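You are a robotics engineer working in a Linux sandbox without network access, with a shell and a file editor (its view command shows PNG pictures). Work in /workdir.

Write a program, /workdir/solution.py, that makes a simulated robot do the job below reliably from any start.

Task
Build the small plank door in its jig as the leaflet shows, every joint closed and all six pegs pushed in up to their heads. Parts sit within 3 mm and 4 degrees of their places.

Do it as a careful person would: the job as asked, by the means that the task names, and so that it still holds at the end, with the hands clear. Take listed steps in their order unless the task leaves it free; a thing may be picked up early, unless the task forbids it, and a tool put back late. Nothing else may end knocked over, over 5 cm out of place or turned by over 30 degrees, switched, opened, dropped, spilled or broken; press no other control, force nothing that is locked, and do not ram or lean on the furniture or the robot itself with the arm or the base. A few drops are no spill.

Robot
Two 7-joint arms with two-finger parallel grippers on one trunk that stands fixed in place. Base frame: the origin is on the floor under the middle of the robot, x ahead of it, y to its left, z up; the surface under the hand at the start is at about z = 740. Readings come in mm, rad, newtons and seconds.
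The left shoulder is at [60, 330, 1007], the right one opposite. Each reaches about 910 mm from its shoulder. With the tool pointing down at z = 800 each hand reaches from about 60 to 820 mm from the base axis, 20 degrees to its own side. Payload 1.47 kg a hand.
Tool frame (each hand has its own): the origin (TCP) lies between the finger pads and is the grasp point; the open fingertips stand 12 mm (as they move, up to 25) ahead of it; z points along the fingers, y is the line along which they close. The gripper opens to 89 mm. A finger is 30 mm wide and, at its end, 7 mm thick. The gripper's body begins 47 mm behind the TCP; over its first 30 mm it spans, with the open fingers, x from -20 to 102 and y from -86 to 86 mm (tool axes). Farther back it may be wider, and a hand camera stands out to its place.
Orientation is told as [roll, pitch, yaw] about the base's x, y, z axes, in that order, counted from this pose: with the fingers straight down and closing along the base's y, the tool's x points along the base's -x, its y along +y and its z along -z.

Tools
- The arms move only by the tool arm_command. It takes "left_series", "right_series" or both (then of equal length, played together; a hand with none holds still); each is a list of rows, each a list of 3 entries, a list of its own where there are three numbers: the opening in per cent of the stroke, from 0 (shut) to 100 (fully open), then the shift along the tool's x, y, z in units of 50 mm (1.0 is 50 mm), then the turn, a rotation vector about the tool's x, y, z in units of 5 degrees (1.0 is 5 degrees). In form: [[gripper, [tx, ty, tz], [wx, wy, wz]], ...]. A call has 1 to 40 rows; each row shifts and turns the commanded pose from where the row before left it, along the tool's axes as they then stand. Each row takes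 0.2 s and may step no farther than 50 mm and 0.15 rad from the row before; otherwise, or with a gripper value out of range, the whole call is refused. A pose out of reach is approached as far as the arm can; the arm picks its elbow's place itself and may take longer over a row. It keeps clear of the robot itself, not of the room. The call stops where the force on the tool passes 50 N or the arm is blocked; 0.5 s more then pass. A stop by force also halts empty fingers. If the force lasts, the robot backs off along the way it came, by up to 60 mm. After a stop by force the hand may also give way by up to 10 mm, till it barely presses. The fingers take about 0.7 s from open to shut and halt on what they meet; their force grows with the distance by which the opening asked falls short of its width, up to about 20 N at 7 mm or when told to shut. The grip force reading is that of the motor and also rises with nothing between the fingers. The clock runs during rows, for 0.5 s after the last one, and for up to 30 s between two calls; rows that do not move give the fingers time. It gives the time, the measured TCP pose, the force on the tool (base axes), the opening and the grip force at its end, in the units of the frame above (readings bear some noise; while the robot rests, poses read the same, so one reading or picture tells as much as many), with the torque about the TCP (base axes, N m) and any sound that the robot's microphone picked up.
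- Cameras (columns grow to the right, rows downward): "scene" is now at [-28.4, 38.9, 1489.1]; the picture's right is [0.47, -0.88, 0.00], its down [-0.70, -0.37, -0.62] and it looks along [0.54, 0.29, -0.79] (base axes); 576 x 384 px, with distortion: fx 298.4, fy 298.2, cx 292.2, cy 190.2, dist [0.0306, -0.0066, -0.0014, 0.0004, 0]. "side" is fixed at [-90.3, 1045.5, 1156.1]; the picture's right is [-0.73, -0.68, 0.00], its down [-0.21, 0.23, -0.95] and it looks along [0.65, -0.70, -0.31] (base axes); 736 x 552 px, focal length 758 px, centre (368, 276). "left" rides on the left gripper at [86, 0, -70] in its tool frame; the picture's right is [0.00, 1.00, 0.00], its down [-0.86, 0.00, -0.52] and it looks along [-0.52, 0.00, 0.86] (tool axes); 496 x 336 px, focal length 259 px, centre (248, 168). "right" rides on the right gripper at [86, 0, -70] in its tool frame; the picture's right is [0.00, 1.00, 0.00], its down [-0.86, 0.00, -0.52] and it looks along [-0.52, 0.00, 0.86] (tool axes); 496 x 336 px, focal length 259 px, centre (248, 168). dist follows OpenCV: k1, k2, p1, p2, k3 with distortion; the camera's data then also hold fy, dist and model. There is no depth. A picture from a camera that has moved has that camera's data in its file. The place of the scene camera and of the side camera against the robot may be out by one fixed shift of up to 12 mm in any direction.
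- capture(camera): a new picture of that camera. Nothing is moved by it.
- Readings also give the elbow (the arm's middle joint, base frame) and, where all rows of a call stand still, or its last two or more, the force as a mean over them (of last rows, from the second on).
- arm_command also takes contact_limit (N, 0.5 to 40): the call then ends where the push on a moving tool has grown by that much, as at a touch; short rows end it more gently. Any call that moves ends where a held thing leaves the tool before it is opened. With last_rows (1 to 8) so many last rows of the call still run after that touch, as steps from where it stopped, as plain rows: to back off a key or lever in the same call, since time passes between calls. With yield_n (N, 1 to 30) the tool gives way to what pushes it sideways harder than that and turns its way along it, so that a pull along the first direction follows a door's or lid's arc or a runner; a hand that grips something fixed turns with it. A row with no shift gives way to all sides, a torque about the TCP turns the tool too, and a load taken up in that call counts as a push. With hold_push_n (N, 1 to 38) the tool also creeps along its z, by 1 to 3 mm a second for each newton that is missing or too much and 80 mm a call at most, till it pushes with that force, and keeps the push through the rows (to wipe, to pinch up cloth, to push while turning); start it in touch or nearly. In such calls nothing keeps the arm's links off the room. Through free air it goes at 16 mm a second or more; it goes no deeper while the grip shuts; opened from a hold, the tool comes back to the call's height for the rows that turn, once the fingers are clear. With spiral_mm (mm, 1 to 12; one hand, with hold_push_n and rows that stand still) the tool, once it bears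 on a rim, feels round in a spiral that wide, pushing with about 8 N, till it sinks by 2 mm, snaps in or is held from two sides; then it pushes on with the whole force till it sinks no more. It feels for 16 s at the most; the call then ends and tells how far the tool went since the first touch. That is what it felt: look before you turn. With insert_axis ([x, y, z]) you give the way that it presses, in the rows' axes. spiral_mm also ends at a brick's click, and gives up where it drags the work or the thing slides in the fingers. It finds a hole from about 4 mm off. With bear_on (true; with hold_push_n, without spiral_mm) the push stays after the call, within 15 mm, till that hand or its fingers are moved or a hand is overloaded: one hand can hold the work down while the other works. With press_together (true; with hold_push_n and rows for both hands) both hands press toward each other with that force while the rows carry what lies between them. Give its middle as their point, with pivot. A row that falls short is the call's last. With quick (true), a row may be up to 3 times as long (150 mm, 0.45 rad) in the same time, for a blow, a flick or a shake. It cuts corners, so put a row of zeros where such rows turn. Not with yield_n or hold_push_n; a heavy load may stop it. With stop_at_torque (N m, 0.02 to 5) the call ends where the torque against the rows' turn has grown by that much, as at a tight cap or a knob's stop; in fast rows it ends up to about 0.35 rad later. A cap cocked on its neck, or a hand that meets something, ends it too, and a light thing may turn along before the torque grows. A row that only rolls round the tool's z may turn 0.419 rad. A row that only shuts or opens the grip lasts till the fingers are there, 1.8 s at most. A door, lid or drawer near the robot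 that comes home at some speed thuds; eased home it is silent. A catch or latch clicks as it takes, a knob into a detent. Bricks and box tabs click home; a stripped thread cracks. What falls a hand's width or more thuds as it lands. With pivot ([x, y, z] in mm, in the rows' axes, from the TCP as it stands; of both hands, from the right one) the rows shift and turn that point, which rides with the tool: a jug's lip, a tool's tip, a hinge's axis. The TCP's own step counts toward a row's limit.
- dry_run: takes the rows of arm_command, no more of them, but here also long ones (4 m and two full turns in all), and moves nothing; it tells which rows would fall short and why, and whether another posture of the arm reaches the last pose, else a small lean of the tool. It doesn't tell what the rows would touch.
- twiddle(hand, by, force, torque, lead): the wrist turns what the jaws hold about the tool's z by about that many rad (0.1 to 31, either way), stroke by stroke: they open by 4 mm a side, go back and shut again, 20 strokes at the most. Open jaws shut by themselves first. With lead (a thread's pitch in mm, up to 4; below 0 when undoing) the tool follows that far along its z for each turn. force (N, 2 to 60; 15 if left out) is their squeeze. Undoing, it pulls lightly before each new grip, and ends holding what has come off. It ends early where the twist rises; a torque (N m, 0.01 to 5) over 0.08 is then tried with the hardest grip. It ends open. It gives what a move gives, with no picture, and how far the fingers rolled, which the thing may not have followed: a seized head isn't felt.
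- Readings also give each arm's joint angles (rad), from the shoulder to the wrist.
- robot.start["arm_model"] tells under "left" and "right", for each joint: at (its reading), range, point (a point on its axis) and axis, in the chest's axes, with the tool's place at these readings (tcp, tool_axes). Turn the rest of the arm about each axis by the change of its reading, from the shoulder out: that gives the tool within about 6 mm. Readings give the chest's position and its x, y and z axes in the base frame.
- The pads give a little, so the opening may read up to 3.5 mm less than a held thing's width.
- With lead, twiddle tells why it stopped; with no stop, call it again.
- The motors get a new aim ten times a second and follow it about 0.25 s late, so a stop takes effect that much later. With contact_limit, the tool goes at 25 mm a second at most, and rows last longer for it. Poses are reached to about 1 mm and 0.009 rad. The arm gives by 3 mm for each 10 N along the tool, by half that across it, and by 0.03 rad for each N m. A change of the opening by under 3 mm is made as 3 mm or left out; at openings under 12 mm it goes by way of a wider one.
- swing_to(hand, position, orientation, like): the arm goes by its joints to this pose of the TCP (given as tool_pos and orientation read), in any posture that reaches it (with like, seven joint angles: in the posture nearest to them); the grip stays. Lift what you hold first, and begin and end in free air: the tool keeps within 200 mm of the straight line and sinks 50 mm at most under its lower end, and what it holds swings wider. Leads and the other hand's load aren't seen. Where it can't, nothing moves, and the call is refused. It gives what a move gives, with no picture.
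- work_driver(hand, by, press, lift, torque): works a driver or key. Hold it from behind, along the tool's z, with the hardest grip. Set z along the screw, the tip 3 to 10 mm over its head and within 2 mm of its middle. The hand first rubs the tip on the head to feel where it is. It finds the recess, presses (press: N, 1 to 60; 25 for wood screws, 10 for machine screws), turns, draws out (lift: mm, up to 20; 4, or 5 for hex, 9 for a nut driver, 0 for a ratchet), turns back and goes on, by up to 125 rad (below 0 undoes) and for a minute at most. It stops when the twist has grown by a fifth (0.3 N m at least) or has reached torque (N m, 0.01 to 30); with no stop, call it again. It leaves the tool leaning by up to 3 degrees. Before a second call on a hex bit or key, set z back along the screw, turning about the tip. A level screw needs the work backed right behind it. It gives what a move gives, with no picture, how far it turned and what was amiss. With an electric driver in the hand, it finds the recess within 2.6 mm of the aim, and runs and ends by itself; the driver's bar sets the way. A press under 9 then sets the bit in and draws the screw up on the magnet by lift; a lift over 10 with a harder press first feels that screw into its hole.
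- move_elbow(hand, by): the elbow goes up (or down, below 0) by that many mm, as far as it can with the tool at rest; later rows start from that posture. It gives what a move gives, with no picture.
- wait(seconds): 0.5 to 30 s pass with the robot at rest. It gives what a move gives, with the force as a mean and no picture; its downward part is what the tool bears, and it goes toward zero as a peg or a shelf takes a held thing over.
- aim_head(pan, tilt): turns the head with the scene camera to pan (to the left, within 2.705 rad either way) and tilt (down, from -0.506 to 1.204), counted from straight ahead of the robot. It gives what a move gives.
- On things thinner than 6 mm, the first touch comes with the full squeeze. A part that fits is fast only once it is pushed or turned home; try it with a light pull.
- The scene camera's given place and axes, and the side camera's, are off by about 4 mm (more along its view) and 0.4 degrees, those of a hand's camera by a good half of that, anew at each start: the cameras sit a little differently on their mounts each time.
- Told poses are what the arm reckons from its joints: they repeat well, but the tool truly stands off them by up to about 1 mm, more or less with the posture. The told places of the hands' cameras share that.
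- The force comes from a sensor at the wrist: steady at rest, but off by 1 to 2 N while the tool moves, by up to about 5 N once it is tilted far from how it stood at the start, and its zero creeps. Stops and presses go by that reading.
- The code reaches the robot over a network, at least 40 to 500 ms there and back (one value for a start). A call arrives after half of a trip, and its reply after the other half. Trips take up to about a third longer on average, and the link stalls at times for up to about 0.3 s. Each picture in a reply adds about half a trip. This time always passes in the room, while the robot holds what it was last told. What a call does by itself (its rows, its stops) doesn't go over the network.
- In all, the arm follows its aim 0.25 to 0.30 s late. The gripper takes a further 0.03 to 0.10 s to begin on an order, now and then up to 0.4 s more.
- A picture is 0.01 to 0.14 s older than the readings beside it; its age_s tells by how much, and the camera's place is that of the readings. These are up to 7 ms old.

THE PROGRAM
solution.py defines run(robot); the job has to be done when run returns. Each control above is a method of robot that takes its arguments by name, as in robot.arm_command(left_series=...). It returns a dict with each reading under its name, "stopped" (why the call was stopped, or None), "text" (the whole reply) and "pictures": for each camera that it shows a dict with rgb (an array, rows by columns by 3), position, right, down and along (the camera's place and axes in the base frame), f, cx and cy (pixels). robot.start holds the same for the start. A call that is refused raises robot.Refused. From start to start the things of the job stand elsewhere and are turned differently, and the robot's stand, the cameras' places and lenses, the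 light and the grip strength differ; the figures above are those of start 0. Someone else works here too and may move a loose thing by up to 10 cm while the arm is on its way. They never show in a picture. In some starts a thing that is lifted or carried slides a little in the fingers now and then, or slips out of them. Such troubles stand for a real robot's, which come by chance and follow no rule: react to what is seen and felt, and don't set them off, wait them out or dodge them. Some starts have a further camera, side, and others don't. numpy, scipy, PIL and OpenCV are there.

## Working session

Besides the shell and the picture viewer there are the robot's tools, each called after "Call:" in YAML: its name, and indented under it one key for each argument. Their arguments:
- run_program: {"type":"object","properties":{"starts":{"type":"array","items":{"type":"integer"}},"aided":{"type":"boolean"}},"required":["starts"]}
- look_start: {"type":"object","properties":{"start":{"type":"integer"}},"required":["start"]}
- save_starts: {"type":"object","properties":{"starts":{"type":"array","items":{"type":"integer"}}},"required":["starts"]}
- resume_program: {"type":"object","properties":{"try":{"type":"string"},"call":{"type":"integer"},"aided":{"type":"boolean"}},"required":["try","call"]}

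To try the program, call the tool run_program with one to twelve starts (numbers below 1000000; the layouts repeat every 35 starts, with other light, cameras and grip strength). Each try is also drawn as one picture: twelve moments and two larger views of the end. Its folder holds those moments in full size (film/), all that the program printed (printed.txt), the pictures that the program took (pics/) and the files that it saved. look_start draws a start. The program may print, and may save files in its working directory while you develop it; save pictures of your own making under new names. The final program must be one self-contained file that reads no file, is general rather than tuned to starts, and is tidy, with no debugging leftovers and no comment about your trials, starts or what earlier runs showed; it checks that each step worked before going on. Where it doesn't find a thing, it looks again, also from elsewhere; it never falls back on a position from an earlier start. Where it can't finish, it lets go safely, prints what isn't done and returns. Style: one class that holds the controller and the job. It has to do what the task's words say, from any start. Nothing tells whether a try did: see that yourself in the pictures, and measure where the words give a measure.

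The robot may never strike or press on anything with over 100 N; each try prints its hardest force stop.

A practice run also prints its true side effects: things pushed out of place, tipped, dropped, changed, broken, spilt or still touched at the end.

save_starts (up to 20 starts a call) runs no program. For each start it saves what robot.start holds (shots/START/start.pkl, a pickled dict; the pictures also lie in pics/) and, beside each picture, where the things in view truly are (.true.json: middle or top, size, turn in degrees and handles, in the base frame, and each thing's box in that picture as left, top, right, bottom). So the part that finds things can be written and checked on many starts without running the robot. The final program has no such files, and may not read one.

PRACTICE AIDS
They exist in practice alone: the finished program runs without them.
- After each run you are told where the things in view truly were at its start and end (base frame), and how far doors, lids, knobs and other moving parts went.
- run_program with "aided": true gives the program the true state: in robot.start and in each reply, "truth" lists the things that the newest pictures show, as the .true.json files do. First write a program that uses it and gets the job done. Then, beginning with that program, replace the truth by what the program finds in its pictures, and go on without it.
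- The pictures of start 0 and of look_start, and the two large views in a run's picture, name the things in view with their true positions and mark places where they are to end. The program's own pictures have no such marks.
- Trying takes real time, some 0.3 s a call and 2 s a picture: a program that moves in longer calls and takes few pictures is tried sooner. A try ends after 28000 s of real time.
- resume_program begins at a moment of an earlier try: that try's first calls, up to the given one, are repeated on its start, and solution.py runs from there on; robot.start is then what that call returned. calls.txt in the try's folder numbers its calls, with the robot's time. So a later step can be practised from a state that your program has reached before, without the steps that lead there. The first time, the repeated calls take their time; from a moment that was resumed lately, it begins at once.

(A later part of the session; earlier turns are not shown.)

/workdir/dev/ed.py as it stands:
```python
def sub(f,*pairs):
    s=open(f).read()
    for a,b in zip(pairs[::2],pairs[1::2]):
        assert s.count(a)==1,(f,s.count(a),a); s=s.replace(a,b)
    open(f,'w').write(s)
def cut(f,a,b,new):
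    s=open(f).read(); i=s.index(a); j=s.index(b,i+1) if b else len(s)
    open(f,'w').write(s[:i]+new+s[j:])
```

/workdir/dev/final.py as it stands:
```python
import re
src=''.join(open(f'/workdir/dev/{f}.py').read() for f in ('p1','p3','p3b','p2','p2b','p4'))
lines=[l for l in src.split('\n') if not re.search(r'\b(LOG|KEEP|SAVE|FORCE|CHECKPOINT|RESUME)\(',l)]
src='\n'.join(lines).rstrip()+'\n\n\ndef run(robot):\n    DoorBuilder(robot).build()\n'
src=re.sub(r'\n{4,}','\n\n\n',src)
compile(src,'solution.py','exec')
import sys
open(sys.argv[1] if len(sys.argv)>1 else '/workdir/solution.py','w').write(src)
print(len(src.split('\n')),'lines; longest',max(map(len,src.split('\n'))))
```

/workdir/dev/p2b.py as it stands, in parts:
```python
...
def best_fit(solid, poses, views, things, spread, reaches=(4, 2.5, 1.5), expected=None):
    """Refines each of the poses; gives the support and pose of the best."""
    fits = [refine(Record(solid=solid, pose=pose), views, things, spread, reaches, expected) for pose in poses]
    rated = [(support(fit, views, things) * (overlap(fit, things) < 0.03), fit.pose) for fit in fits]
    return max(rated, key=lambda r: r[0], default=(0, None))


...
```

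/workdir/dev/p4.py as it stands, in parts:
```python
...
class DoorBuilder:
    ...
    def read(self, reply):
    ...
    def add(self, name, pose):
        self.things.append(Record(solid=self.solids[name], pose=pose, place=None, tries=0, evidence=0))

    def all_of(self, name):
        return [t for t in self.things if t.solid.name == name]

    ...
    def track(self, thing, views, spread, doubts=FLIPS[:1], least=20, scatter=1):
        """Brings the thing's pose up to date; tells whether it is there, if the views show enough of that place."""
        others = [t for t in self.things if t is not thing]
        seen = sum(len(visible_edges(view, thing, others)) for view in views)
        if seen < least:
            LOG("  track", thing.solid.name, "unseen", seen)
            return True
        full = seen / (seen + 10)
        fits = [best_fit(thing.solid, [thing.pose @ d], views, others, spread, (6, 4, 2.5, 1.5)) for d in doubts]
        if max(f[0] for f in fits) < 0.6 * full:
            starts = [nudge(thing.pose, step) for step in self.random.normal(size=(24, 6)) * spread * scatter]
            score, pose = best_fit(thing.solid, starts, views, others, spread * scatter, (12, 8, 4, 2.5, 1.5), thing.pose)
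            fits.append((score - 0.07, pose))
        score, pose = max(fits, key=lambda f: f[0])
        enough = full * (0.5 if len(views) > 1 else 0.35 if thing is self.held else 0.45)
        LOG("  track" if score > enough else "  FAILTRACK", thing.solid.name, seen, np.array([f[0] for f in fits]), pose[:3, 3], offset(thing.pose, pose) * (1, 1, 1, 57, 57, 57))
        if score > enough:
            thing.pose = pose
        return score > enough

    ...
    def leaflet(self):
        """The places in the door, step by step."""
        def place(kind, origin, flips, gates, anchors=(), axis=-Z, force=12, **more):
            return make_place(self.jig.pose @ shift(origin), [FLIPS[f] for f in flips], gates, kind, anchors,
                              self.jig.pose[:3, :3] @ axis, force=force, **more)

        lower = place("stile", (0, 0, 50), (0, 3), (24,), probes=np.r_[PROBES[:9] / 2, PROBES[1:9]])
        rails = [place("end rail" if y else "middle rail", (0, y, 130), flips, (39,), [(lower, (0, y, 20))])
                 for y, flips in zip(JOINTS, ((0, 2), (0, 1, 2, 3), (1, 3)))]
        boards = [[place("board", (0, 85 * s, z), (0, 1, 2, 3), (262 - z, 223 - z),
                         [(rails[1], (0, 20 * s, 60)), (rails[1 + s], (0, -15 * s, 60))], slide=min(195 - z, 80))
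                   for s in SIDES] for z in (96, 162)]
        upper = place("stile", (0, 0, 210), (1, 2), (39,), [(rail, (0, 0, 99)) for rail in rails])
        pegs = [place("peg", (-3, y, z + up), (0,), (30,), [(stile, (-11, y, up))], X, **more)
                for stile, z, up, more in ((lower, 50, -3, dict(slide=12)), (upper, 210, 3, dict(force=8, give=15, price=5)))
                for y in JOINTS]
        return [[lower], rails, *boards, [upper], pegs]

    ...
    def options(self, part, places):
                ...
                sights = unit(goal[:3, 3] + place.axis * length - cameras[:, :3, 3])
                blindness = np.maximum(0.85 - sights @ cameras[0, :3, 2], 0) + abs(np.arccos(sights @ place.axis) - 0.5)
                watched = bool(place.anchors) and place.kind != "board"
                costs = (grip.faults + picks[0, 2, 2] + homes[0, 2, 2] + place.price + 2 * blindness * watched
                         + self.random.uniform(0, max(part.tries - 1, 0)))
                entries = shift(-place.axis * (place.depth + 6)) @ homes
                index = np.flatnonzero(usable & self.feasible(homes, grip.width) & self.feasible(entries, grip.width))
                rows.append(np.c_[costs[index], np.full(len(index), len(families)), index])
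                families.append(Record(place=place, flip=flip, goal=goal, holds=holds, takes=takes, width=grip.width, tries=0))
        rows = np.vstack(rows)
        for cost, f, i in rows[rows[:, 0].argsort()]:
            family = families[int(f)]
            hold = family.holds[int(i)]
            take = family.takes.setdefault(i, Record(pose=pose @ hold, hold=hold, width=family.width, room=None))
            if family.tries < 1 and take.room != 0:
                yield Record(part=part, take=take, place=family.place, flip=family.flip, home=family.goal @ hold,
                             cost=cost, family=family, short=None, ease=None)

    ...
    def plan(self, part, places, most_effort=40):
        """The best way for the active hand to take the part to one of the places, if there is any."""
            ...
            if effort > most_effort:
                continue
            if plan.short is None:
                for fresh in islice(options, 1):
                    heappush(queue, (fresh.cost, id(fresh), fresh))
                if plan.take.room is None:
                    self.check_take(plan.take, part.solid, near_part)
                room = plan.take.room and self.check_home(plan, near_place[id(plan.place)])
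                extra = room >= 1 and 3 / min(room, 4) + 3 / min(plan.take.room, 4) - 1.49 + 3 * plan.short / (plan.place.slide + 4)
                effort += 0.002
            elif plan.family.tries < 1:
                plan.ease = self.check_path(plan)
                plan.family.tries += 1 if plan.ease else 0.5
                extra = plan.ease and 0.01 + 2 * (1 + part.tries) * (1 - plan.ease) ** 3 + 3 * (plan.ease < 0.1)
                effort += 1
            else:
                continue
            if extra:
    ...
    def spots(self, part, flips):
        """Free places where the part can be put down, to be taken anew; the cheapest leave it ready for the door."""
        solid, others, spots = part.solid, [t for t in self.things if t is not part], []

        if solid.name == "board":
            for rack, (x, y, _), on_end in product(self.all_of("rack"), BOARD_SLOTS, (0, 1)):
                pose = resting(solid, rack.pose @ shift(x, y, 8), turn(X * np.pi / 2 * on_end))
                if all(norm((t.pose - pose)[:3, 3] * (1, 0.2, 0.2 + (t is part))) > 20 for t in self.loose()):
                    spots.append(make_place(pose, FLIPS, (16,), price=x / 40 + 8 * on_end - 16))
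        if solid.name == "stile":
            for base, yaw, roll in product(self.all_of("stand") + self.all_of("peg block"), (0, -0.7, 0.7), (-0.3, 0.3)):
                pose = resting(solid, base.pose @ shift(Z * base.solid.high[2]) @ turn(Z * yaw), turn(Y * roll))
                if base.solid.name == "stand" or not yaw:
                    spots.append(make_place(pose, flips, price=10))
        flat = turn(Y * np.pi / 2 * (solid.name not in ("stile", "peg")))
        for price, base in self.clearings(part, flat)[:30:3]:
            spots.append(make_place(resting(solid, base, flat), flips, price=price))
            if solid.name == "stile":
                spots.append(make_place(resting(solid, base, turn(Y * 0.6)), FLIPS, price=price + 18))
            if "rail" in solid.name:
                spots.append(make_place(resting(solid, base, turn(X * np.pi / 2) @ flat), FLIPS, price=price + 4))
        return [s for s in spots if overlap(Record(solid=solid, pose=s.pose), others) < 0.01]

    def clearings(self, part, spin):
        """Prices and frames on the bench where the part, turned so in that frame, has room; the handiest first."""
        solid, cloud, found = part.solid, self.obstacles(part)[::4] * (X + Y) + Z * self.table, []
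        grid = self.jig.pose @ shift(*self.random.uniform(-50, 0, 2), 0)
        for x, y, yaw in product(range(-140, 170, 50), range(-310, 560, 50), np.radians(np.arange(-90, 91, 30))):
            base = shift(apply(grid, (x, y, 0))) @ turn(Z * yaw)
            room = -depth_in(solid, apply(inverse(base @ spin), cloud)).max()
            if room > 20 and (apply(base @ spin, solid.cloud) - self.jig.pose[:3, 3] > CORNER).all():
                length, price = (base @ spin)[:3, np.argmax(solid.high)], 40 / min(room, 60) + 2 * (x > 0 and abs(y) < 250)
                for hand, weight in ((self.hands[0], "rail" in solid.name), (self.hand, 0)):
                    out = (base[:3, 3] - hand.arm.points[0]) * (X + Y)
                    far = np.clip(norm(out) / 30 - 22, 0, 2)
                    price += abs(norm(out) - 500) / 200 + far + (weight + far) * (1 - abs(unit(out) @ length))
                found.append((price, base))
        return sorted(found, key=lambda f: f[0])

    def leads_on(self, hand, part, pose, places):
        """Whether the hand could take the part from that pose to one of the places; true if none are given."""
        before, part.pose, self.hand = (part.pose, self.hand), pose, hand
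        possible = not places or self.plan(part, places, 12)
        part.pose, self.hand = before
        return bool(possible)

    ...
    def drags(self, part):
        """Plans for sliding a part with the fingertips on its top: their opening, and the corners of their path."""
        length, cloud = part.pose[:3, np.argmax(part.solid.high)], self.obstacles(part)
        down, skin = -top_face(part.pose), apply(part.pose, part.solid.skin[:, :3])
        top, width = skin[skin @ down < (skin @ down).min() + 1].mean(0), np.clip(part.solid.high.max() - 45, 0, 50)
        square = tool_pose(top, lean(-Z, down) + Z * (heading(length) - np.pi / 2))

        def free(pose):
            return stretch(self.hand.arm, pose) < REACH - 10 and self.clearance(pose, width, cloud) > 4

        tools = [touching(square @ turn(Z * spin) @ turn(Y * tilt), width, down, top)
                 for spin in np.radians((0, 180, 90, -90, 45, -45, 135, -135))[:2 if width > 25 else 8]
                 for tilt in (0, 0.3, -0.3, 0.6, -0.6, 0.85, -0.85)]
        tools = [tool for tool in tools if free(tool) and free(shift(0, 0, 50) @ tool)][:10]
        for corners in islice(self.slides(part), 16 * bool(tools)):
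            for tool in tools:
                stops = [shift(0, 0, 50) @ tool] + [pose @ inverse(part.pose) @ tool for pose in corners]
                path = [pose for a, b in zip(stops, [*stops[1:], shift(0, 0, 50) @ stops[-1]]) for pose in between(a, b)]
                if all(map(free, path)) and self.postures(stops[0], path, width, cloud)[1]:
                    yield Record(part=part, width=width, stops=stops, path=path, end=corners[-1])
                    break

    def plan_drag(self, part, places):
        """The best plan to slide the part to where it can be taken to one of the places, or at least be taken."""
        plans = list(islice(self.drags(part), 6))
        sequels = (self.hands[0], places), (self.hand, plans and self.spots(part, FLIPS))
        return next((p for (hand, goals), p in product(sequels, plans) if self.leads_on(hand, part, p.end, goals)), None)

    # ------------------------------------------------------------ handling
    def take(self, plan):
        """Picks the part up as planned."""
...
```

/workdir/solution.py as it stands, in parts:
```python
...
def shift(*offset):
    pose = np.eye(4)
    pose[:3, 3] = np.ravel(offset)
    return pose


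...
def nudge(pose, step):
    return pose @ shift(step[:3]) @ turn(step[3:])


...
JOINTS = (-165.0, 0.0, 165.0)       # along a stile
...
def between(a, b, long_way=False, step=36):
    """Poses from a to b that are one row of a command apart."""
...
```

```bash
cd /workdir; cat dev/p3b.py dev/p2.py dev/p2b.py
```

```text
# ---------------------------------------------------------------- the arm

def arm_frames(arm, angles):
    """Tool poses, joint points and joint axes for rows of joint angles."""
    rotation, origin = np.tile(np.eye(3), (len(angles), 1, 1)), np.zeros((len(angles), 3))
    points, axes = [], []
    for point, axis, cross, angle in zip(arm.points, arm.axes, arm.crosses, (angles - arm.at).T[..., None, None]):
        points.append(rotation @ point + origin)
        axes.append(rotation @ axis)
        rotation = rotation @ (np.eye(3) + np.sin(angle) * cross + (1 - np.cos(angle)) * (cross @ cross))
        origin = points[-1] - rotation @ point
    poses = np.tile(np.eye(4), (len(angles), 1, 1))
    poses[:, :3, :3], poses[:, :3, 3] = rotation, origin
    return poses @ arm.tool, np.stack(points, 1), np.stack(axes, 1)


def arm_follow(arm, angles, goal, rounds):
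    """Least joint motion toward a tool pose: the angles, what is still missing, and the Jacobians."""
    for left in range(rounds, -1, -1):
        poses, points, axes = arm_frames(arm, angles)
        spin = Rotation.from_matrix(goal[..., :3, :3] @ poses[:, :3, :3].transpose(0, 2, 1)).as_rotvec()
        error = np.c_[(goal[..., :3, 3] - poses[:, :3, 3]) / 400, spin]
        jacobian = np.concatenate([np.cross(axes, poses[:, None, :3, 3] - points) / 400, axes], 2)
        if left:
            square = jacobian.transpose(0, 2, 1) @ jacobian + 4e-4 * np.eye(6)
            step = (jacobian @ np.linalg.solve(square, error[..., None]))[..., 0]
            angles = angles + step / np.maximum(1, np.abs(step).max(1, keepdims=True) / 0.5)
    return Record(angles=angles, miss=400 * norm(error, axis=1), jacobian=jacobian, points=points)


def arm_bias(arm, angles):
    """The motion from the tool's told pose to its true one, as the joints' zeros are a little off."""
    told, true = arm_frames(arm, np.array([angles, angles + arm.zeros]))[0]
    return true @ inverse(told)


def make_arm(start, hand):
    model, chest = start["arm_model"][hand], frame(*start["chest axes"], start["chest position"])
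    axes = unit(np.array(model["axis"]) @ chest[:3, :3].T)
    return Record(at=np.array(model["at"]), zeros=np.zeros(7), limits=np.array(model["range"]).T, axes=axes,
                  crosses=[np.cross(np.eye(3), a) for a in axes], points=apply(chest, model["point"]),
                  tool=chest @ frame(*model["tool_axes"], model["tcp"]))



DOWN = FLIPS[2]


def tool_pose(origin, angles):
    """The tool pointing down, turned by the last of the angles and then leaning by the first two."""
    return shift(origin) @ turn(angles * (X + Y)) @ turn(angles * Z) @ DOWN


def lean(a, b):
    """The shortest turn from direction a to direction b."""
    axis = np.cross(a, b)
    return unit(axis) * np.arctan2(norm(axis), a @ b)


def tool_angles(pose):
    tilt = lean(-Z, pose[:3, 2])
    return tilt + Z * heading(-(turn(-tilt) @ pose)[:3, 0])


def wrap(angle):
    return (angle + np.pi) % (2 * np.pi) - np.pi


def between(a, b, long_way=False, step=36):
    """Poses from a to b that are one row of a command apart."""
    first, change = tool_angles(a), tool_angles(b) - tool_angles(a)
    change[2] = wrap(change[2]) - long_way * np.copysign(2 * np.pi, wrap(change[2]))
    way = b[:3, 3] - a[:3, 3]
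    count = 1 + int(max(norm(way) / step, norm(change) / 0.12))
    return [tool_pose(a[:3, 3] + way * k / count, first + change * k / count) for k in range(1, count + 1)]


def make_rows(poses, opening):
    """The rows of a command that lead along the poses."""
    steps = [offset(a, b) for a, b in zip(poses, poses[1:])]
    return [[min(100 * opening / OPEN, 100), list(s[:3] / 50), list(np.degrees(s[3:]) / 5)] for s in steps]


def stretch(arm, pose):
    """The least distance from shoulder to wrist with which the tool can have this pose."""
    x, y, z = ((arm.points[0] - pose[..., None, :3, 3]) @ pose[..., :3, :3])[..., 0, :].T
    return np.hypot(np.hypot(x, y) - 76, z + 247)


# ---------------------------------------------------------------- pictures

MAP_SCALE = 25000
FREE, WOOD, RED = range(3)          # the layers of a view's tones; only pegs are red


def make_view(picture, hand):
    """A hand camera's picture as maps of slopes, edge directions, the part free of the fingers, and tones."""
    rgb = cv2.GaussianBlur(picture["rgb"].astype(np.float32), (0, 0), 0.6)
    grey = rgb.mean(2)
    view = Record(pose=hand.mount, angles=hand.angles, focal=picture["f"], rgb=picture["rgb"],
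                  centre=np.float32([picture["cx"], picture["cy"]]) - 0.5, size=grey.shape[::-1])
    free = np.ones(grey.shape, np.float32)
    for (low, high), side in product(hand_boxes(hand.width)[:4], SIDES):
        corners = block(*zip(np.maximum(low - 2, (-99, hand.width / 2 - 1.5, -60)), high + 2)) * (1, side, 1)
        cv2.fillConvexPoly(free, cv2.convexHull(project(view, corners)[0].astype(np.int32)), 0)
    warmth = cv2.GaussianBlur(np.log((rgb[..., 0] + 8) / (rgb[..., 2] + 8)), (0, 0), 0.8)
    lit = (grey > 0.7 * np.median(grey)) & (rgb.max(2) < 250) & (free > 0)
    cast = float(np.percentile(warmth[lit], 20)) if lit.any() else 0.0
    tint = cv2.GaussianBlur(rgb[..., 0] - float(np.exp(cast)) * rgb[..., 2], (0, 0), 0.5)
    level = cv2.GaussianBlur(grey, (0, 0), 3) + 20
    slopes = cv2.merge([cv2.Sobel(c, cv2.CV_32F, dx, 1 - dx, scale=1 / 8) for dx in (1, 0) for c in (grey, tint)])
    dx, dy = slopes[..., :2], slopes[..., 2:]
    weight = free / (np.square(slopes).sum(2) + (0.035 * level) ** 2)
    grain = [(dx * dx - dy * dy).sum(2) * weight, 2 * (dx * dy).sum(2) * weight, free]
    wood = np.maximum((warmth - cast - 0.08) / 0.1 + 3 * np.maximum(grey / level - 1, 0), 0.8 * (rgb[..., 0] > 240))
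    red = cv2.GaussianBlur(np.log(rgb + 10) @ np.float32((1, -1.4, 0.4)), (0, 0), 1.2)
    tones = [free * np.clip(tone, 0, 1) for tone in (1, wood, (red - np.median(red) - 0.06) / 0.04)]
    view.slopes, view.level, view.grain, view.tones = (
        (m * MAP_SCALE).astype(np.int16) for m in (slopes / 255, level / 255, np.dstack(grain), np.dstack(tones)))
    view.pose = hand.pose @ hand.mount
    return view


def project(view, points):
    """Pixels of points, and whether they lie in the picture."""
    pose = view.pose.astype(points.dtype)
    local = (points - pose[:3, 3]) @ pose[:3, :3]
    pixels = local[..., :2] * (view.focal / np.maximum(local[..., 2:], 1)) + view.centre
    return pixels, (local[..., 2] > 12) & (np.abs(pixels[..., 0] - view.size[0] / 2) < view.size[0] / 2 - 4) & (
        np.abs(pixels[..., 1] - view.size[1] / 2) < view.size[1] / 2 - 4)


def sample(image, pixels):
    flat = pixels.reshape(-1, 2).astype(np.float32)
    grid = np.zeros((len(flat) // 512 + 1, 512, 2), np.float32)
    grid.reshape(-1, 2)[:len(flat)] = flat
    values = cv2.remap(image, grid, None, cv2.INTER_LINEAR).reshape(-1, *image.shape[2:])
    return values[:len(flat)].reshape(pixels.shape[:-1] + image.shape[2:]) / np.float32(MAP_SCALE)


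def in_sight(view, points, things, own=None):
    pixels, seen = project(view, points)
    seen &= sample(view.tones, pixels)[:, FREE] > 0.5
    for thing in [*things, *([own] if own and all(t is not own for t in things) else [])]:
        if seen.any():
            back = inverse(thing.pose)
            seen[seen] = ~hides(thing.solid, apply(back, view.pose[:3, 3]), apply(back, points[seen]),
                                0.05 if thing is own else 0.5)
    return seen


def visible_edges(view, thing, things):
    """The thing's outline and sharp creases as far as the view shows them."""
    edges = thing.solid.edges
    sight = unit(apply(inverse(thing.pose), view.pose[:3, 3]) - edges[:, :3])
    a, b = (edges[:, 6:9] * sight).sum(1), (edges[:, 9:12] * sight).sum(1)
    hollow = edges[:, 12] > 0.65
    keep = hollow | ((np.maximum(a, b) > 0.12) & ((edges[:, 12] < 0.35) | (a * b < 0)))
    edges = edges[keep & (np.abs((edges[:, 3:6] * sight).sum(1)) < 0.95)]
    return edges[in_sight(view, apply(thing.pose, edges[:, :3]), things, thing)]


def match_edges(view, pose, edges, reach):
    """For each model edge point: how far the picture's edge lies beside it, and how that moves with the pose."""
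    relative = inverse(view.pose) @ pose
    local, along = apply(relative, edges[:, :3]), edges[:, 3:6] @ relative[:3, :3].T
    depth = np.maximum(local[:, 2:], 1)
    ray = local[:, :2] / depth
    tangent = unit(along[:, :2] - ray * along[:, 2:])
    normal = tangent[:, ::-1] * (1, -1)
    pixels = ray * view.focal + view.centre
    steps = np.arange(-np.ceil(reach) - 1, np.ceil(reach) + 2)
    stride = np.maximum(0.6 * view.focal / depth, 1)        # close to the lens, pixels are finer than the model
    slopes = sample(view.slopes, pixels[:, None] + steps[:, None] * (stride * normal)[:, None])
    across, lengthwise = (norm(slopes[..., :2] * d[:, None, :1] + slopes[..., 2:] * d[:, None, 1:], axis=2)
                          for d in (normal, tangent))
    before, here, after = across[:, :-2], across[:, 1:-1], across[:, 2:]
    contrast = here / (sample(view.level, pixels)[:, None] + 0.004)
    peak = (here >= before) & (here > after) & (here > 1.8 * lengthwise[:, 1:-1]) & (contrast > 0.012)
    gap = steps[1:-1] + np.clip(0.5 * (after - before) / np.maximum(2 * here - before - after, 1e-8), -0.5, 0.5)
    strength = peak * contrast / (contrast + 0.03)
    best = np.arange(len(edges)), (strength * np.exp(-(gap / reach) ** 2)).argmax(1)
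    pull = np.c_[normal, -(normal * ray).sum(1)] * view.focal / (depth * stride)
    own_pull = pull @ relative[:3, :3]
    return Record(gap=gap[best], strength=strength[best],
                  by_thing=np.c_[own_pull, np.cross(edges[:, :3], own_pull)],
                  by_camera=-np.c_[pull, np.cross(local, pull)])


def match_weights(match, reach):
    return 0.5 * match.strength / (1 + (match.gap / (0.35 * reach)) ** 2) ** 2


def refine(thing, views, things, spread, reaches, expected=None):
    """Moves the thing's pose onto its edges in the views; spread is the doubt along and about its axes."""
    first, stiffness = thing.pose if expected is None else expected, 1 / np.square(np.maximum(spread, 1e-5))
    for stage, reach in enumerate(reaches):
        if stage % 2 == 0:
            seen = [(v, e) for v in views for e in [visible_edges(v, thing, things)] if len(e) > 3]
        for _ in range(2):
            matrix, vector = np.diag(stiffness), stiffness * offset(thing.pose, first)
            for view, edges in seen:
                match = match_edges(view, thing.pose, edges, reach)
                weighted = match.by_thing.T * match_weights(match, reach)
                matrix += weighted @ match.by_thing
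                vector += weighted @ match.gap
            thing.pose = nudge(thing.pose, np.linalg.solve(matrix, vector))
    return thing


def calibrate(hand, views, things, movable=True):
    """Fits the joints' zeros and the camera's seat to things seen from many sides, and their poses too if movable."""
    own = np.outer([1] + [1 if movable else 1e9] * len(things), (0.02, 0.02, 0.02, 100, 100, 100))
    stiffness, zeros = np.r_[np.full(7, 5e5), own.ravel()], hand.arm.zeros
    seen = [(v, i, e) for v in views for i, t in enumerate(things) for e in [visible_edges(v, t, things)] if len(e) > 3]
    for view in views:
        _, (points,), (axes,) = arm_frames(hand.arm, view.angles[None])
        view.by_joint = np.c_[np.cross(axes, view.pose[:3, 3] - points) @ view.pose[:3, :3], axes @ view.pose[:3, :3]].T
    for reach in np.r_[np.geomspace(24, 3, 20), np.geomspace(16, 1.5, 20)]:
        matrix, vector = np.diag(stiffness), -stiffness * np.r_[zeros, np.zeros(own.size)]
        for view, i, edges in seen:
            match, index = match_edges(view, things[i].pose, edges, reach), np.r_[0:13, 6 * i + 13:6 * i + 19]
            jacobian = np.c_[match.by_camera @ view.by_joint, match.by_camera, match.by_thing]
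            weighted = jacobian.T * match_weights(match, reach)
            matrix[np.ix_(index, index)] += weighted @ jacobian
            vector[index] += weighted @ match.gap
        joints, seat, steps = np.split(np.linalg.solve(matrix, vector), (7, 13))
        zeros, hand.mount = zeros + joints, nudge(hand.mount, seat)
        for thing, step in zip(things, steps.reshape(-1, 6)):
            thing.pose = nudge(thing.pose, step)
        for view in views:
            view.pose = nudge(view.pose, view.by_joint @ joints + seat)
    hand.arm.zeros = zeros


# ---------------------------------------------------------------- finding things

def picture_lines(view):
    """Straight edges in a picture, as pairs of pixels."""
    if not hasattr(view, "lines"):
        red, blue = (view.rgb[..., c].astype(np.float32) for c in (0, 2))
        detector, lines = cv2.createLineSegmentDetector(), []
        for layer in (1.8 * red - 0.9 * blue, blue):
            found = detector.detect(np.clip(layer * 135 / max(np.median(layer), 30), 0, 255).astype(np.uint8))[0]
            lines += [] if found is None else list(found.reshape(-1, 2, 2))
        view.lines = distinct_lines(np.array(lines, float).reshape(-1, 2, 2), 22, 3)[0]
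    return view.lines


def distinct_lines(lines, shortest, tolerance):
    """Drops short lines and repeats of earlier ones; gives the rest and how often each came."""
    lines = lines[norm(lines[:, 1] - lines[:, 0], axis=1) > shortest]
    flat = lines.reshape(-1, 2 * lines.shape[2])
    tree = cKDTree(np.r_[flat, lines[:, ::-1].reshape(flat.shape)])
    counts, taken = np.zeros(len(lines), int), np.zeros(len(lines), bool)
    for i, near in enumerate(tree.query_ball_point(flat, tolerance * 1.4)):
        if not taken[i]:
            counts[i] = len(near)
            taken[np.array(near) % len(lines)] = True
    return lines[counts > 0], counts[counts > 0]


def space_lines(views, lowest, highest):
    """Lifts each picture's lines to the heights at which the other views show an edge as well."""
    share, levels, result = np.linspace(0.06, 0.94, 7), 100, []
    first, last = (g.ravel() for g in np.meshgrid(*[np.arange(levels)] * 2))
    slanted = np.rint(first[:, None] + (last - first)[:, None] * share).astype(int) + levels * np.arange(len(share))
    for view in views:
        eye, lines = view.pose[:3, 3], picture_lines(view)
        rays = np.concatenate([(lines - view.centre) / view.focal, np.ones((len(lines), 2, 1))], 2) @ view.pose[:3, :3].T
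        rays /= np.maximum(-rays[..., 2:], 1e-3)
        rays = rays[(norm(rays, axis=2).max(1) < 2) & in_sight(view, eye + rays.mean(1) * (eye[2] - lowest), [])]
        drops = 1 / np.linspace(1 / (eye[2] - lowest), 1 / max(eye[2] - highest, 0.45 * (eye[2] - lowest)), levels)
        along = rays[:, 1] - rays[:, 0]
        spots = ((rays[:, :1] + along[:, None] * share[:, None])[:, :, None] * drops[:, None]).astype(np.float32)
        votes, voters = np.zeros(spots.shape[:-1], np.float32), np.zeros(spots.shape[:-1], np.float32)
        for other in sorted(views, key=lambda v: norm(v.pose[:3, 3] - eye))[1:9]:
            pixels, inside = project(other, eye + spots)
            normal = unit(pixels[:, -1:] - pixels[:, :1])[..., ::-1].astype(np.float32) * np.float32((1, -1))
            grain = sample(other.grain, pixels)
            double = normal[..., 0] ** 2 - normal[..., 1] ** 2, 2 * normal[..., 0] * normal[..., 1]
            votes += inside * np.maximum(grain[..., 0] * double[0] + grain[..., 1] * double[1], 0)
            voters += inside * grain[..., 2]
        support = (votes / (voters + 1.5)).reshape(len(rays), len(share) * levels)
        totals = sum(support[:, column] for column in slanted.T) / len(share)
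        for ray, total in zip(rays, totals):
            best = total.argmax()
            if total[best] > 0.2:
                result.append((total[best], eye + ray * drops[[first[best], last[best]], None]))
    result.sort(key=lambda r: -r[0])
    return distinct_lines(np.array([r[1] for r in result]).reshape(-1, 2, 3), 20, 3)[0]


def tone_share(views, points, tone=WOOD):
    """Share of the views that show this tone where the points would be."""
    total = np.zeros(points.shape, np.float32)
    for view in views:
        pixels, inside = project(view, points)
        total += inside[..., None] * sample(view.tones, pixels)
    return (total[..., tone] + 0.35) / (total[..., FREE] + 0.5)


def guesses(solid, lines, table):
    """Poses that lay a long edge of the solid on one of the lines and leave it near the table."""
    lines = np.r_[lines, lines[:, ::-1]]
    lengths, along = norm(lines[:, 1] - lines[:, 0], axis=1), unit(lines[:, 1] - lines[:, 0])
    side = unit(np.cross(Z, along))
    bases = np.tile(np.eye(4), (len(lines), 1, 1))
    bases[:, :3] = np.stack([along, side, np.cross(along, side), lines[:, 0]], 2)
    rolls = np.array([turn(X * a) for a in np.radians(np.arange(0, 360, 90 if solid.fixed else 10))])
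    poses = [np.empty((0, 4, 4))]
    for box, (x, y), flip in product(solid.boxes, permutations(np.eye(3), 2), FLIPS if solid.fixed else FLIPS[:1]):
        spin = frame(x, y, np.cross(x, y), np.zeros(3)) @ flip
        corners = apply(spin, box)
        length = np.ptp(corners[:, 0])
        if length > 0.45 * np.ptp(box, axis=0).max() or length > 80:
            fitting = bases[(lengths < length + 8) & (lengths > 0.3 * length)]
            laid = (fitting[:, None] @ (rolls @ shift(-corners.min(0)) @ spin)).reshape(-1, 4, 4)
            if solid.fixed:
                poses.append(laid[(laid[:, 2, 2] > 0.995) & (np.abs(laid[:, 2, 3] - table) < 7)])
            else:
                lowest = (laid[:, 2, :3] @ np.vstack(solid.pieces).T).min(1) + laid[:, 2, 3] - table
                poses.append(laid[(lowest > -7) & (lowest < 90)])
    poses = np.concatenate(poses)
    if solid.fixed:
        return np.array([shift(*p[:2, 3], table) @ turn(Z * heading(p[:, 0])) for p in poses]).reshape(-1, 4, 4)
    return poses


def rough_scores(solid, poses, views):
    """For many poses: how well the solid's main edges follow edges in the views."""
    edges = solid.edges[solid.edges[:, 12] < 0.4]
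    edges = edges[np.linspace(0, len(edges) - 1, 70).astype(int)].astype(np.float32)
    spins, origins = poses[:, :3, :3].transpose(0, 2, 1).astype(np.float32), poses[:, None, :3, 3].astype(np.float32)
    points, along = edges[:, :3] @ spins + origins, edges[:, 3:6] @ spins
    votes, voters = np.zeros(len(poses)), np.zeros(len(poses))
    for view in views:
        near = np.flatnonzero(project(view, origins[:, 0])[1])
        sight = (view.pose[:3, 3] - origins[near]) @ poses[near, :3, :3] - edges[:, :3]
        facing = np.maximum((sight * edges[:, 6:9]).sum(2), (sight * edges[:, 9:12]).sum(2)) > 0
        pixels, inside = project(view, points[near])
        tangent = unit(project(view, points[near] + along[near])[0] - pixels)
        grain = sample(view.grain, pixels) * (facing & inside)[..., None]
        votes[near] += np.maximum(grain[..., 0] * (tangent[..., 1] ** 2 - tangent[..., 0] ** 2)
                                  - 2 * grain[..., 1] * tangent[..., 0] * tangent[..., 1], 0).sum(1)
        voters[near] += grain[..., 2].sum(1)
    return votes / (voters + 40)


def support(thing, views, things):
    """How well the views bear out that the thing is where its pose says, from 0 to 1."""
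    hits, count, tones, peg = 0, 0, np.zeros(3), thing.solid.name == "peg"
    inner = apply(thing.pose, thing.solid.inner)
    for view in views:
        edges = visible_edges(view, thing, things)
        if len(edges) > 3:
            match = match_edges(view, thing.pose, edges, 1.5)
            hits += (np.minimum(2 * match.strength, 1) * np.exp(-(match.gap / 1.2) ** 2)).sum()
            count += len(edges)
            pixels, inside = project(view, inner)
            tones += sample(view.tones, pixels[in_sight(view, inner, things) if peg else inside]).sum(0)
    share = (tones[RED if peg else WOOD] + 1) / (tones[FREE] * thing.solid.wooden + 1)
    return (hits + 0.35 * peg * (count - hits)) / (count + 10) * min(1.1 * share, 1) ** min(len(views) - 1 + 2 * peg, 3)


def depth_among(things, points):
    """How far points lie inside any of the things; below zero outside."""
    depths = [depth_in(t.solid, apply(inverse(t.pose), points.reshape(-1, 3))) for t in things]
    return np.max([np.full(points.size // 3, -1e3), *depths], axis=0).reshape(points.shape[:-1])


def overlap(thing, things):
    """The share of the thing that would reach into the others."""
    return (depth_among([t for t in things if t is not thing], apply(thing.pose, thing.solid.core)) > 1.5).mean()


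def spread_of(solid):
    return np.array((6, 6, 0.3, 0.001, 0.001, 0.05) if solid.fixed else (6, 6, 6, 0.1, 0.1, 0.1))


def best_fit(solid, poses, views, things, spread, reaches=(4, 2.5, 1.5), expected=None):
    """Refines each of the poses; gives the support and pose of the best."""
    fits = [refine(Record(solid=solid, pose=pose), views, things, spread, reaches, expected) for pose in poses]
    rated = [(support(fit, views, things) * (overlap(fit, things) < 0.03), fit.pose) for fit in fits]
    return max(rated, key=lambda r: r[0], default=(0, None))


def plausible(solid, poses, views, things):
    """Those of the poses that put the solid where the views show wood and no other thing is."""
    for count, least in ((8, 0.7), (48, 0.85)):
        probes = solid.inner[np.linspace(0, len(solid.inner) - 1, count).astype(int)]
        probes = probes @ poses[:, :3, :3].transpose(0, 2, 1) + poses[:, None, :3, 3]
        keep = tone_share(views, probes.astype(np.float32)).mean(1) >= least * solid.wooden
        poses = poses[keep][(depth_among(things, probes[keep]) > 0).sum(1) < 3]
    return poses


def find(solid, lines, views, things, table):
    """The support and pose of the best place for one more thing of this kind among the known ones."""
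    spots = lines[:, :1] + (lines[:, 1:] - lines[:, :1]) * np.linspace(0.1, 0.9, 5)[:, None]
    lines = lines[(tone_share(views, spots).mean(1) >= 0.3 * solid.wooden) & (depth_among(things, spots).min(1) < -1)]
    batches = [plausible(solid, guesses(solid, some, table), views, things)
               for some in np.array_split(lines, 1 + len(lines) // 40)]
    poses, scores, starts = np.concatenate(batches), np.hstack([rough_scores(solid, b, views) for b in batches]), []
    corners = block(*zip(solid.low, solid.high)) @ poses[:, :3, :3].transpose(0, 2, 1) + poses[:, None, :3, 3]
    marks = np.sort(corners @ turn((0.3, 0.3, 0.3))[:3, :3], axis=1).reshape(-1, 24)
    while len(starts) < 12 and (scores > 0).any():
        starts.append(poses[scores.argmax()])
        scores[np.abs(marks - marks[scores.argmax()]).max(1) < 8] = 0
    score, pose = best_fit(solid, starts, views, things, spread_of(solid))
    return best_fit(solid, [pose @ f for f in solid.doubts], views, things, spread_of(solid)) if score else (0, None)


def find_peg(solid, views, things, table):
    """The support and pose of the best place for one more peg, found by its red tone."""
    spots = [np.empty((0, 3))]
    for view in views:
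        _, _, stats, centres = cv2.connectedComponentsWithStats((view.tones[..., RED] > MAP_SCALE / 2).astype(np.uint8))
        centres = centres[1:][stats[1:, cv2.CC_STAT_AREA] > 25]
        rays = np.c_[(centres - view.centre) / view.focal, np.ones(len(centres))] @ view.pose[:3, :3].T
        drops = view.pose[2, 3] - table - np.arange(4, 250, 3)
        spots += [view.pose[:3, 3] + np.outer(drops, ray / -ray[2]) for ray in rays if ray[2] < -0.3]
    spots = np.vstack(spots)
    for names, least in ((("peg", "leaflet"), 10), ({t.solid.name for t in things}, 1)):
        spots = spots[depth_among([t for t in things if t.solid.name in names], spots) < -least]
    scores, starts = tone_share(views, spots, RED) - 0.55 + 1e-4 * (table - spots[:, 2]), []
    scores[sum(project(view, spots)[1] * 1 for view in views) < 3] = 0
    turns = [turn(Z * a) @ turn(Y * b) for a, b in product(np.arange(12) * np.pi / 6, (0, 0.6, -0.6))]
    while len(starts) < 100 and (scores > 0).any():
        spot = spots[scores.argmax()]
        starts += [shift(spot) @ spin @ shift(3, 0, 0) for spin in (*turns, turn(-Y * np.pi / 2))]
        scores[norm(spots - spot, axis=1) < 30] = 0
    return best_fit(solid, starts, views, things, np.array((6, 6, 6, 0.2, 0.2, 0.4)), (7, 4, 2.5, 1.5))


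def groove_contrast(rail, views, things):
    """How much plainer the views show a dark groove where the end rail's pose has it than on its other side."""
    others, contrasts = [t for t in things if t is not rail], []
    for side in SIDES:
        points = apply(rail.pose, block(np.linspace(-8, 8, 9), [20.3 * side], np.linspace(-50, 50, 21)))
        total, count = 0.12, 1
        for view in views:
            seen = in_sight(view, points, others).reshape(9, -1).all(0)
            facing = unit(view.pose[:3, 3] - points.mean(0)) @ rail.pose[:3, 1] * side
            if facing > 0.25 and seen.any():
                red = sample(view.rgb, project(view, points)[0])[:, 0] * MAP_SCALE
                shade = np.log(red + 10).reshape(9, -1)[:, seen].mean(1)
                valley = max(min(shade[:k + 1].max(), shade[k:].max()) - shade[k] for k in range(1, 8))
                total, count = total + valley * facing * seen.sum(), count + facing * seen.sum()
        contrasts.append(total / count)
    LOG("  groove", np.array(contrasts))
    return contrasts[1] - contrasts[0]
```

```bash
cd /workdir/dev; python3 - <<'E'
from ed import sub
sub('p2b.py','''        rays = np.concatenate([(lines - view.centre) / view.focal, np.ones((len(lines), 2, 1))], 2) @ view.pose[:3, :3].T
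''','''        rays = np.dstack([(lines - view.centre) / view.focal, np.ones((len(lines), 2, 1))]) @ view.pose[:3, :3].T
''')
sub('p4.py','''            starts = [nudge(thing.pose, step) for step in self.random.normal(size=(24, 6)) * spread * scatter]
            score, pose = best_fit(thing.solid, starts, views, others, spread * scatter, (12, 8, 4, 2.5, 1.5), thing.pose)
''','''            wide = spread * scatter
            starts = [nudge(thing.pose, step) for step in self.random.normal(size=(24, 6)) * wide]
            score, pose = best_fit(thing.solid, starts, views, others, wide, (12, 8, 4, 2.5, 1.5), thing.pose)
''')
sub('p4.py','''        pegs = [place("peg", (-3, y, z + up), (0,), (30,), [(stile, (-11, y, up))], X, **more)
                for stile, z, up, more in ((lower, 50, -3, dict(slide=12)), (upper, 210, 3, dict(force=8, give=15, price=5)))
                for y in JOINTS]
''','''        rows = (lower, 50, -3, dict(slide=12)), (upper, 210, 3, dict(force=8, give=15, price=5))
        pegs = [place("peg", (-3, y, z + up), (0,), (30,), [(stile, (-11, y, up))], X, **more)
                for stile, z, up, more in rows for y in JOINTS]
''')
sub('p4.py','''                families.append(Record(place=place, flip=flip, goal=goal, holds=holds, takes=takes, width=grip.width, tries=0))
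''','''                families.append(Record(place=place, flip=flip, goal=goal, holds=holds, takes=takes,
                                       width=grip.width, tries=0))
''')
sub('p4.py','''                extra = room >= 1 and 3 / min(room, 4) + 3 / min(plan.take.room, 4) - 1.49 + 3 * plan.short / (plan.place.slide + 4)
''','''                extra = room >= 1 and (3 / min(room, 4) + 3 / min(plan.take.room, 4) - 1.49
                                       + 3 * plan.short / (plan.place.slide + 4))
''')
sub('p4.py','''            for base, yaw, roll in product(self.all_of("stand") + self.all_of("peg block"), (0, -0.7, 0.7), (-0.3, 0.3)):
''','''            bases = self.all_of("stand") + self.all_of("peg block")
            for base, yaw, roll in product(bases, (0, -0.7, 0.7), (-0.3, 0.3)):
''')
sub('p4.py','''                length, price = (base @ spin)[:3, np.argmax(solid.high)], 40 / min(room, 60) + 2 * (x > 0 and abs(y) < 250)
''','''                length = (base @ spin)[:3, np.argmax(solid.high)]
                price = 40 / min(room, 60) + 2 * (x > 0 and abs(y) < 250)
''')
sub('p4.py','''                path = [pose for a, b in zip(stops, [*stops[1:], shift(0, 0, 50) @ stops[-1]]) for pose in between(a, b)]
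''','''                path = [p for a, b in zip(stops, [*stops[1:], shift(0, 0, 50) @ stops[-1]]) for p in between(a, b)]
''')
sub('p4.py','''        return next((p for (hand, goals), p in product(sequels, plans) if self.leads_on(hand, part, p.end, goals)), None)
''','''        useful = (p for (hand, goals), p in product(sequels, plans) if self.leads_on(hand, part, p.end, goals))
        return next(useful, None)
''')
E
cd ..; python3 dev/final.py; python3 - <<'E'
import ast,re,builtins
src=open('/workdir/solution.py').read(); tree=ast.parse(src)
names=[n.id for n in ast.walk(tree) if isinstance(n,ast.Name) and isinstance(n.ctx,ast.Load)]
attrs=[n.attr for n in ast.walk(tree) if isinstance(n,ast.Attribute)]
defined=set()
for n in ast.walk(tree):
    if isinstance(n,(ast.FunctionDef,ast.ClassDef)):
        defined.add(n.name)
        if n.name not in names+attrs: print('unused def',n.name)
    if isinstance(n,ast.Name) and isinstance(n.ctx,ast.Store): defined.add(n.id)
    if isinstance(n,ast.arg): defined.add(n.arg)
    if isinstance(n,ast.alias): defined.add(n.asname or n.name)
print('undefined',set(names)-defined-set(dir(builtins)))
print('never loaded',defined-set(names)-set(attrs))
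for f in ast.walk(tree):
    if isinstance(f,ast.FunctionDef):
        st={n.id for n in ast.walk(f) if isinstance(n,ast.Name) and isinstance(n.ctx,ast.Store)}|{a.arg for a in f.args.args}
        ld={n.id for n in ast.walk(f) if isinstance(n,ast.Name) and isinstance(n.ctx,ast.Load)}
        if st-ld-{'_','self'}: print(f.name,st-ld-{'_'})
E
cat dev/dbg.py dev/r2.py
```

```text
1780 lines; longest 120
unused def __init__
undefined set()
never loaded {'_', '__init__'}


import pickle, time, os, json, traceback
np.set_printoptions(suppress=True, linewidth=200, precision=2)
T0 = time.time()
CONF = json.load(open("/workdir/dev/conf.json"))
CALLS = [0]
def LOG(*a):
    with open("log.txt", "a") as f: print("%5.0f" % (time.time() - T0), *[x[:90] if isinstance(x, str) and x.startswith("the ") else x for x in a], file=f)
    if time.time() - T0 > CONF["limit"]:
        raise SystemExit("watchdog")
NV = [0]
def KEEP(self, picture):
    h = self.hand
    with open("views.pkl", "ab") as f:
        pickle.dump(dict(png=cv2.imencode(".png", picture["rgb"])[1], f=picture["f"], cx=picture["cx"], cy=picture["cy"], tool=h.pose, angles=h.angles, mount=h.mount, width=h.width, hand=h.name,
                         things=[(t.solid.name, t.pose.copy()) for t in self.things]), f)
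    LOG("   view", NV[0]); NV[0] += 1
def FORCE(hand, reply): hand.force, hand.torque = np.array(reply[hand.name + "_wrist_force"]), np.array(reply[hand.name + "_wrist_torque"])
def SAVE(self, name):
    pickle.dump([(t.solid.name, t.pose) for t in self.things], open(name, "wb"))
class PICK(pickle.Pickler):
    def persistent_id(self, o): return o.name if isinstance(o, Record) and hasattr(o, "pieces") else None
def CHECKPOINT(self):
    with open("state_%d.pkl" % CALLS[0], "wb") as f: PICK(f).dump({k: v for k, v in vars(self).items() if k not in ("robot", "solids", "views")})
    LOG("CHECKPOINT", CALLS[0], "view", NV[0])
def UNPICK(self, path):
    u = pickle.Unpickler.__new__(type("U", (pickle.Unpickler,), dict(persistent_load=lambda s, n: self.solids[n]))); u.__init__(open(path, "rb"))
    vars(self).update(u.load())
def RESUME(self):
    if not CONF.get("resume"): return False
    run, call = CONF["resume"]
    UNPICK(self, "/workdir/runs/%s/state_%d.pkl" % (run, call)); CALLS[0] = call
    self.read(self.robot.start)
    return True
class PROXY:
    def __init__(self, robot):
        self.r, self.Refused, self.start = robot, robot.Refused, dict(robot.start)
        if "arm_model" not in self.start: self.start["arm_model"] = pickle.load(open("/workdir/shots/3/start.pkl", "rb"))["arm_model"]
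    def __getattr__(self, name):
        def call(**k):
            CALLS[0] += 1
            if CALLS[0] > 2500 or time.time() - T0 > CONF["limit"]: raise SystemExit("watchdog")
            r = getattr(self.r, name)(**k)
            odd = [l for l in r["text"].splitlines() if not l.startswith(("left_", "right_", "time", "chest", "head pan", "left joints allow", "right joints allow"))]
            if odd and name != "capture" and CONF.get("text"): LOG("   text", " | ".join(odd)[:300])
            if r.get("sound"): LOG("  SOUND", r["sound"])
            return r
        return call
def DESC(p): return '%s at %s -> %s cost %.1f ease %.2f w %g/%g pick %s home %s short %d grip %s n%d'%(p.part.solid.name,p.part.pose[:3,3].round(),p.place.pose[:3,3].round(),p.cost,p.ease,p.take.width,p.take.opening,np.degrees(tool_angles(p.take.pose)).round(),np.degrees(tool_angles(p.home)).round(),p.short,(p.home[:3,3]-p.place.pose[:3,3]).round(),len(p.path))




def run(robot):
    try:
        DoorBuilder(PROXY(robot)).build()
        LOG("cpu", time.process_time(), "calls", CALLS[0], "rss", __import__("resource").getrusage(0).ru_maxrss >> 10)
    except BaseException:
        open("log.txt", "a").write(traceback.format_exc())
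```

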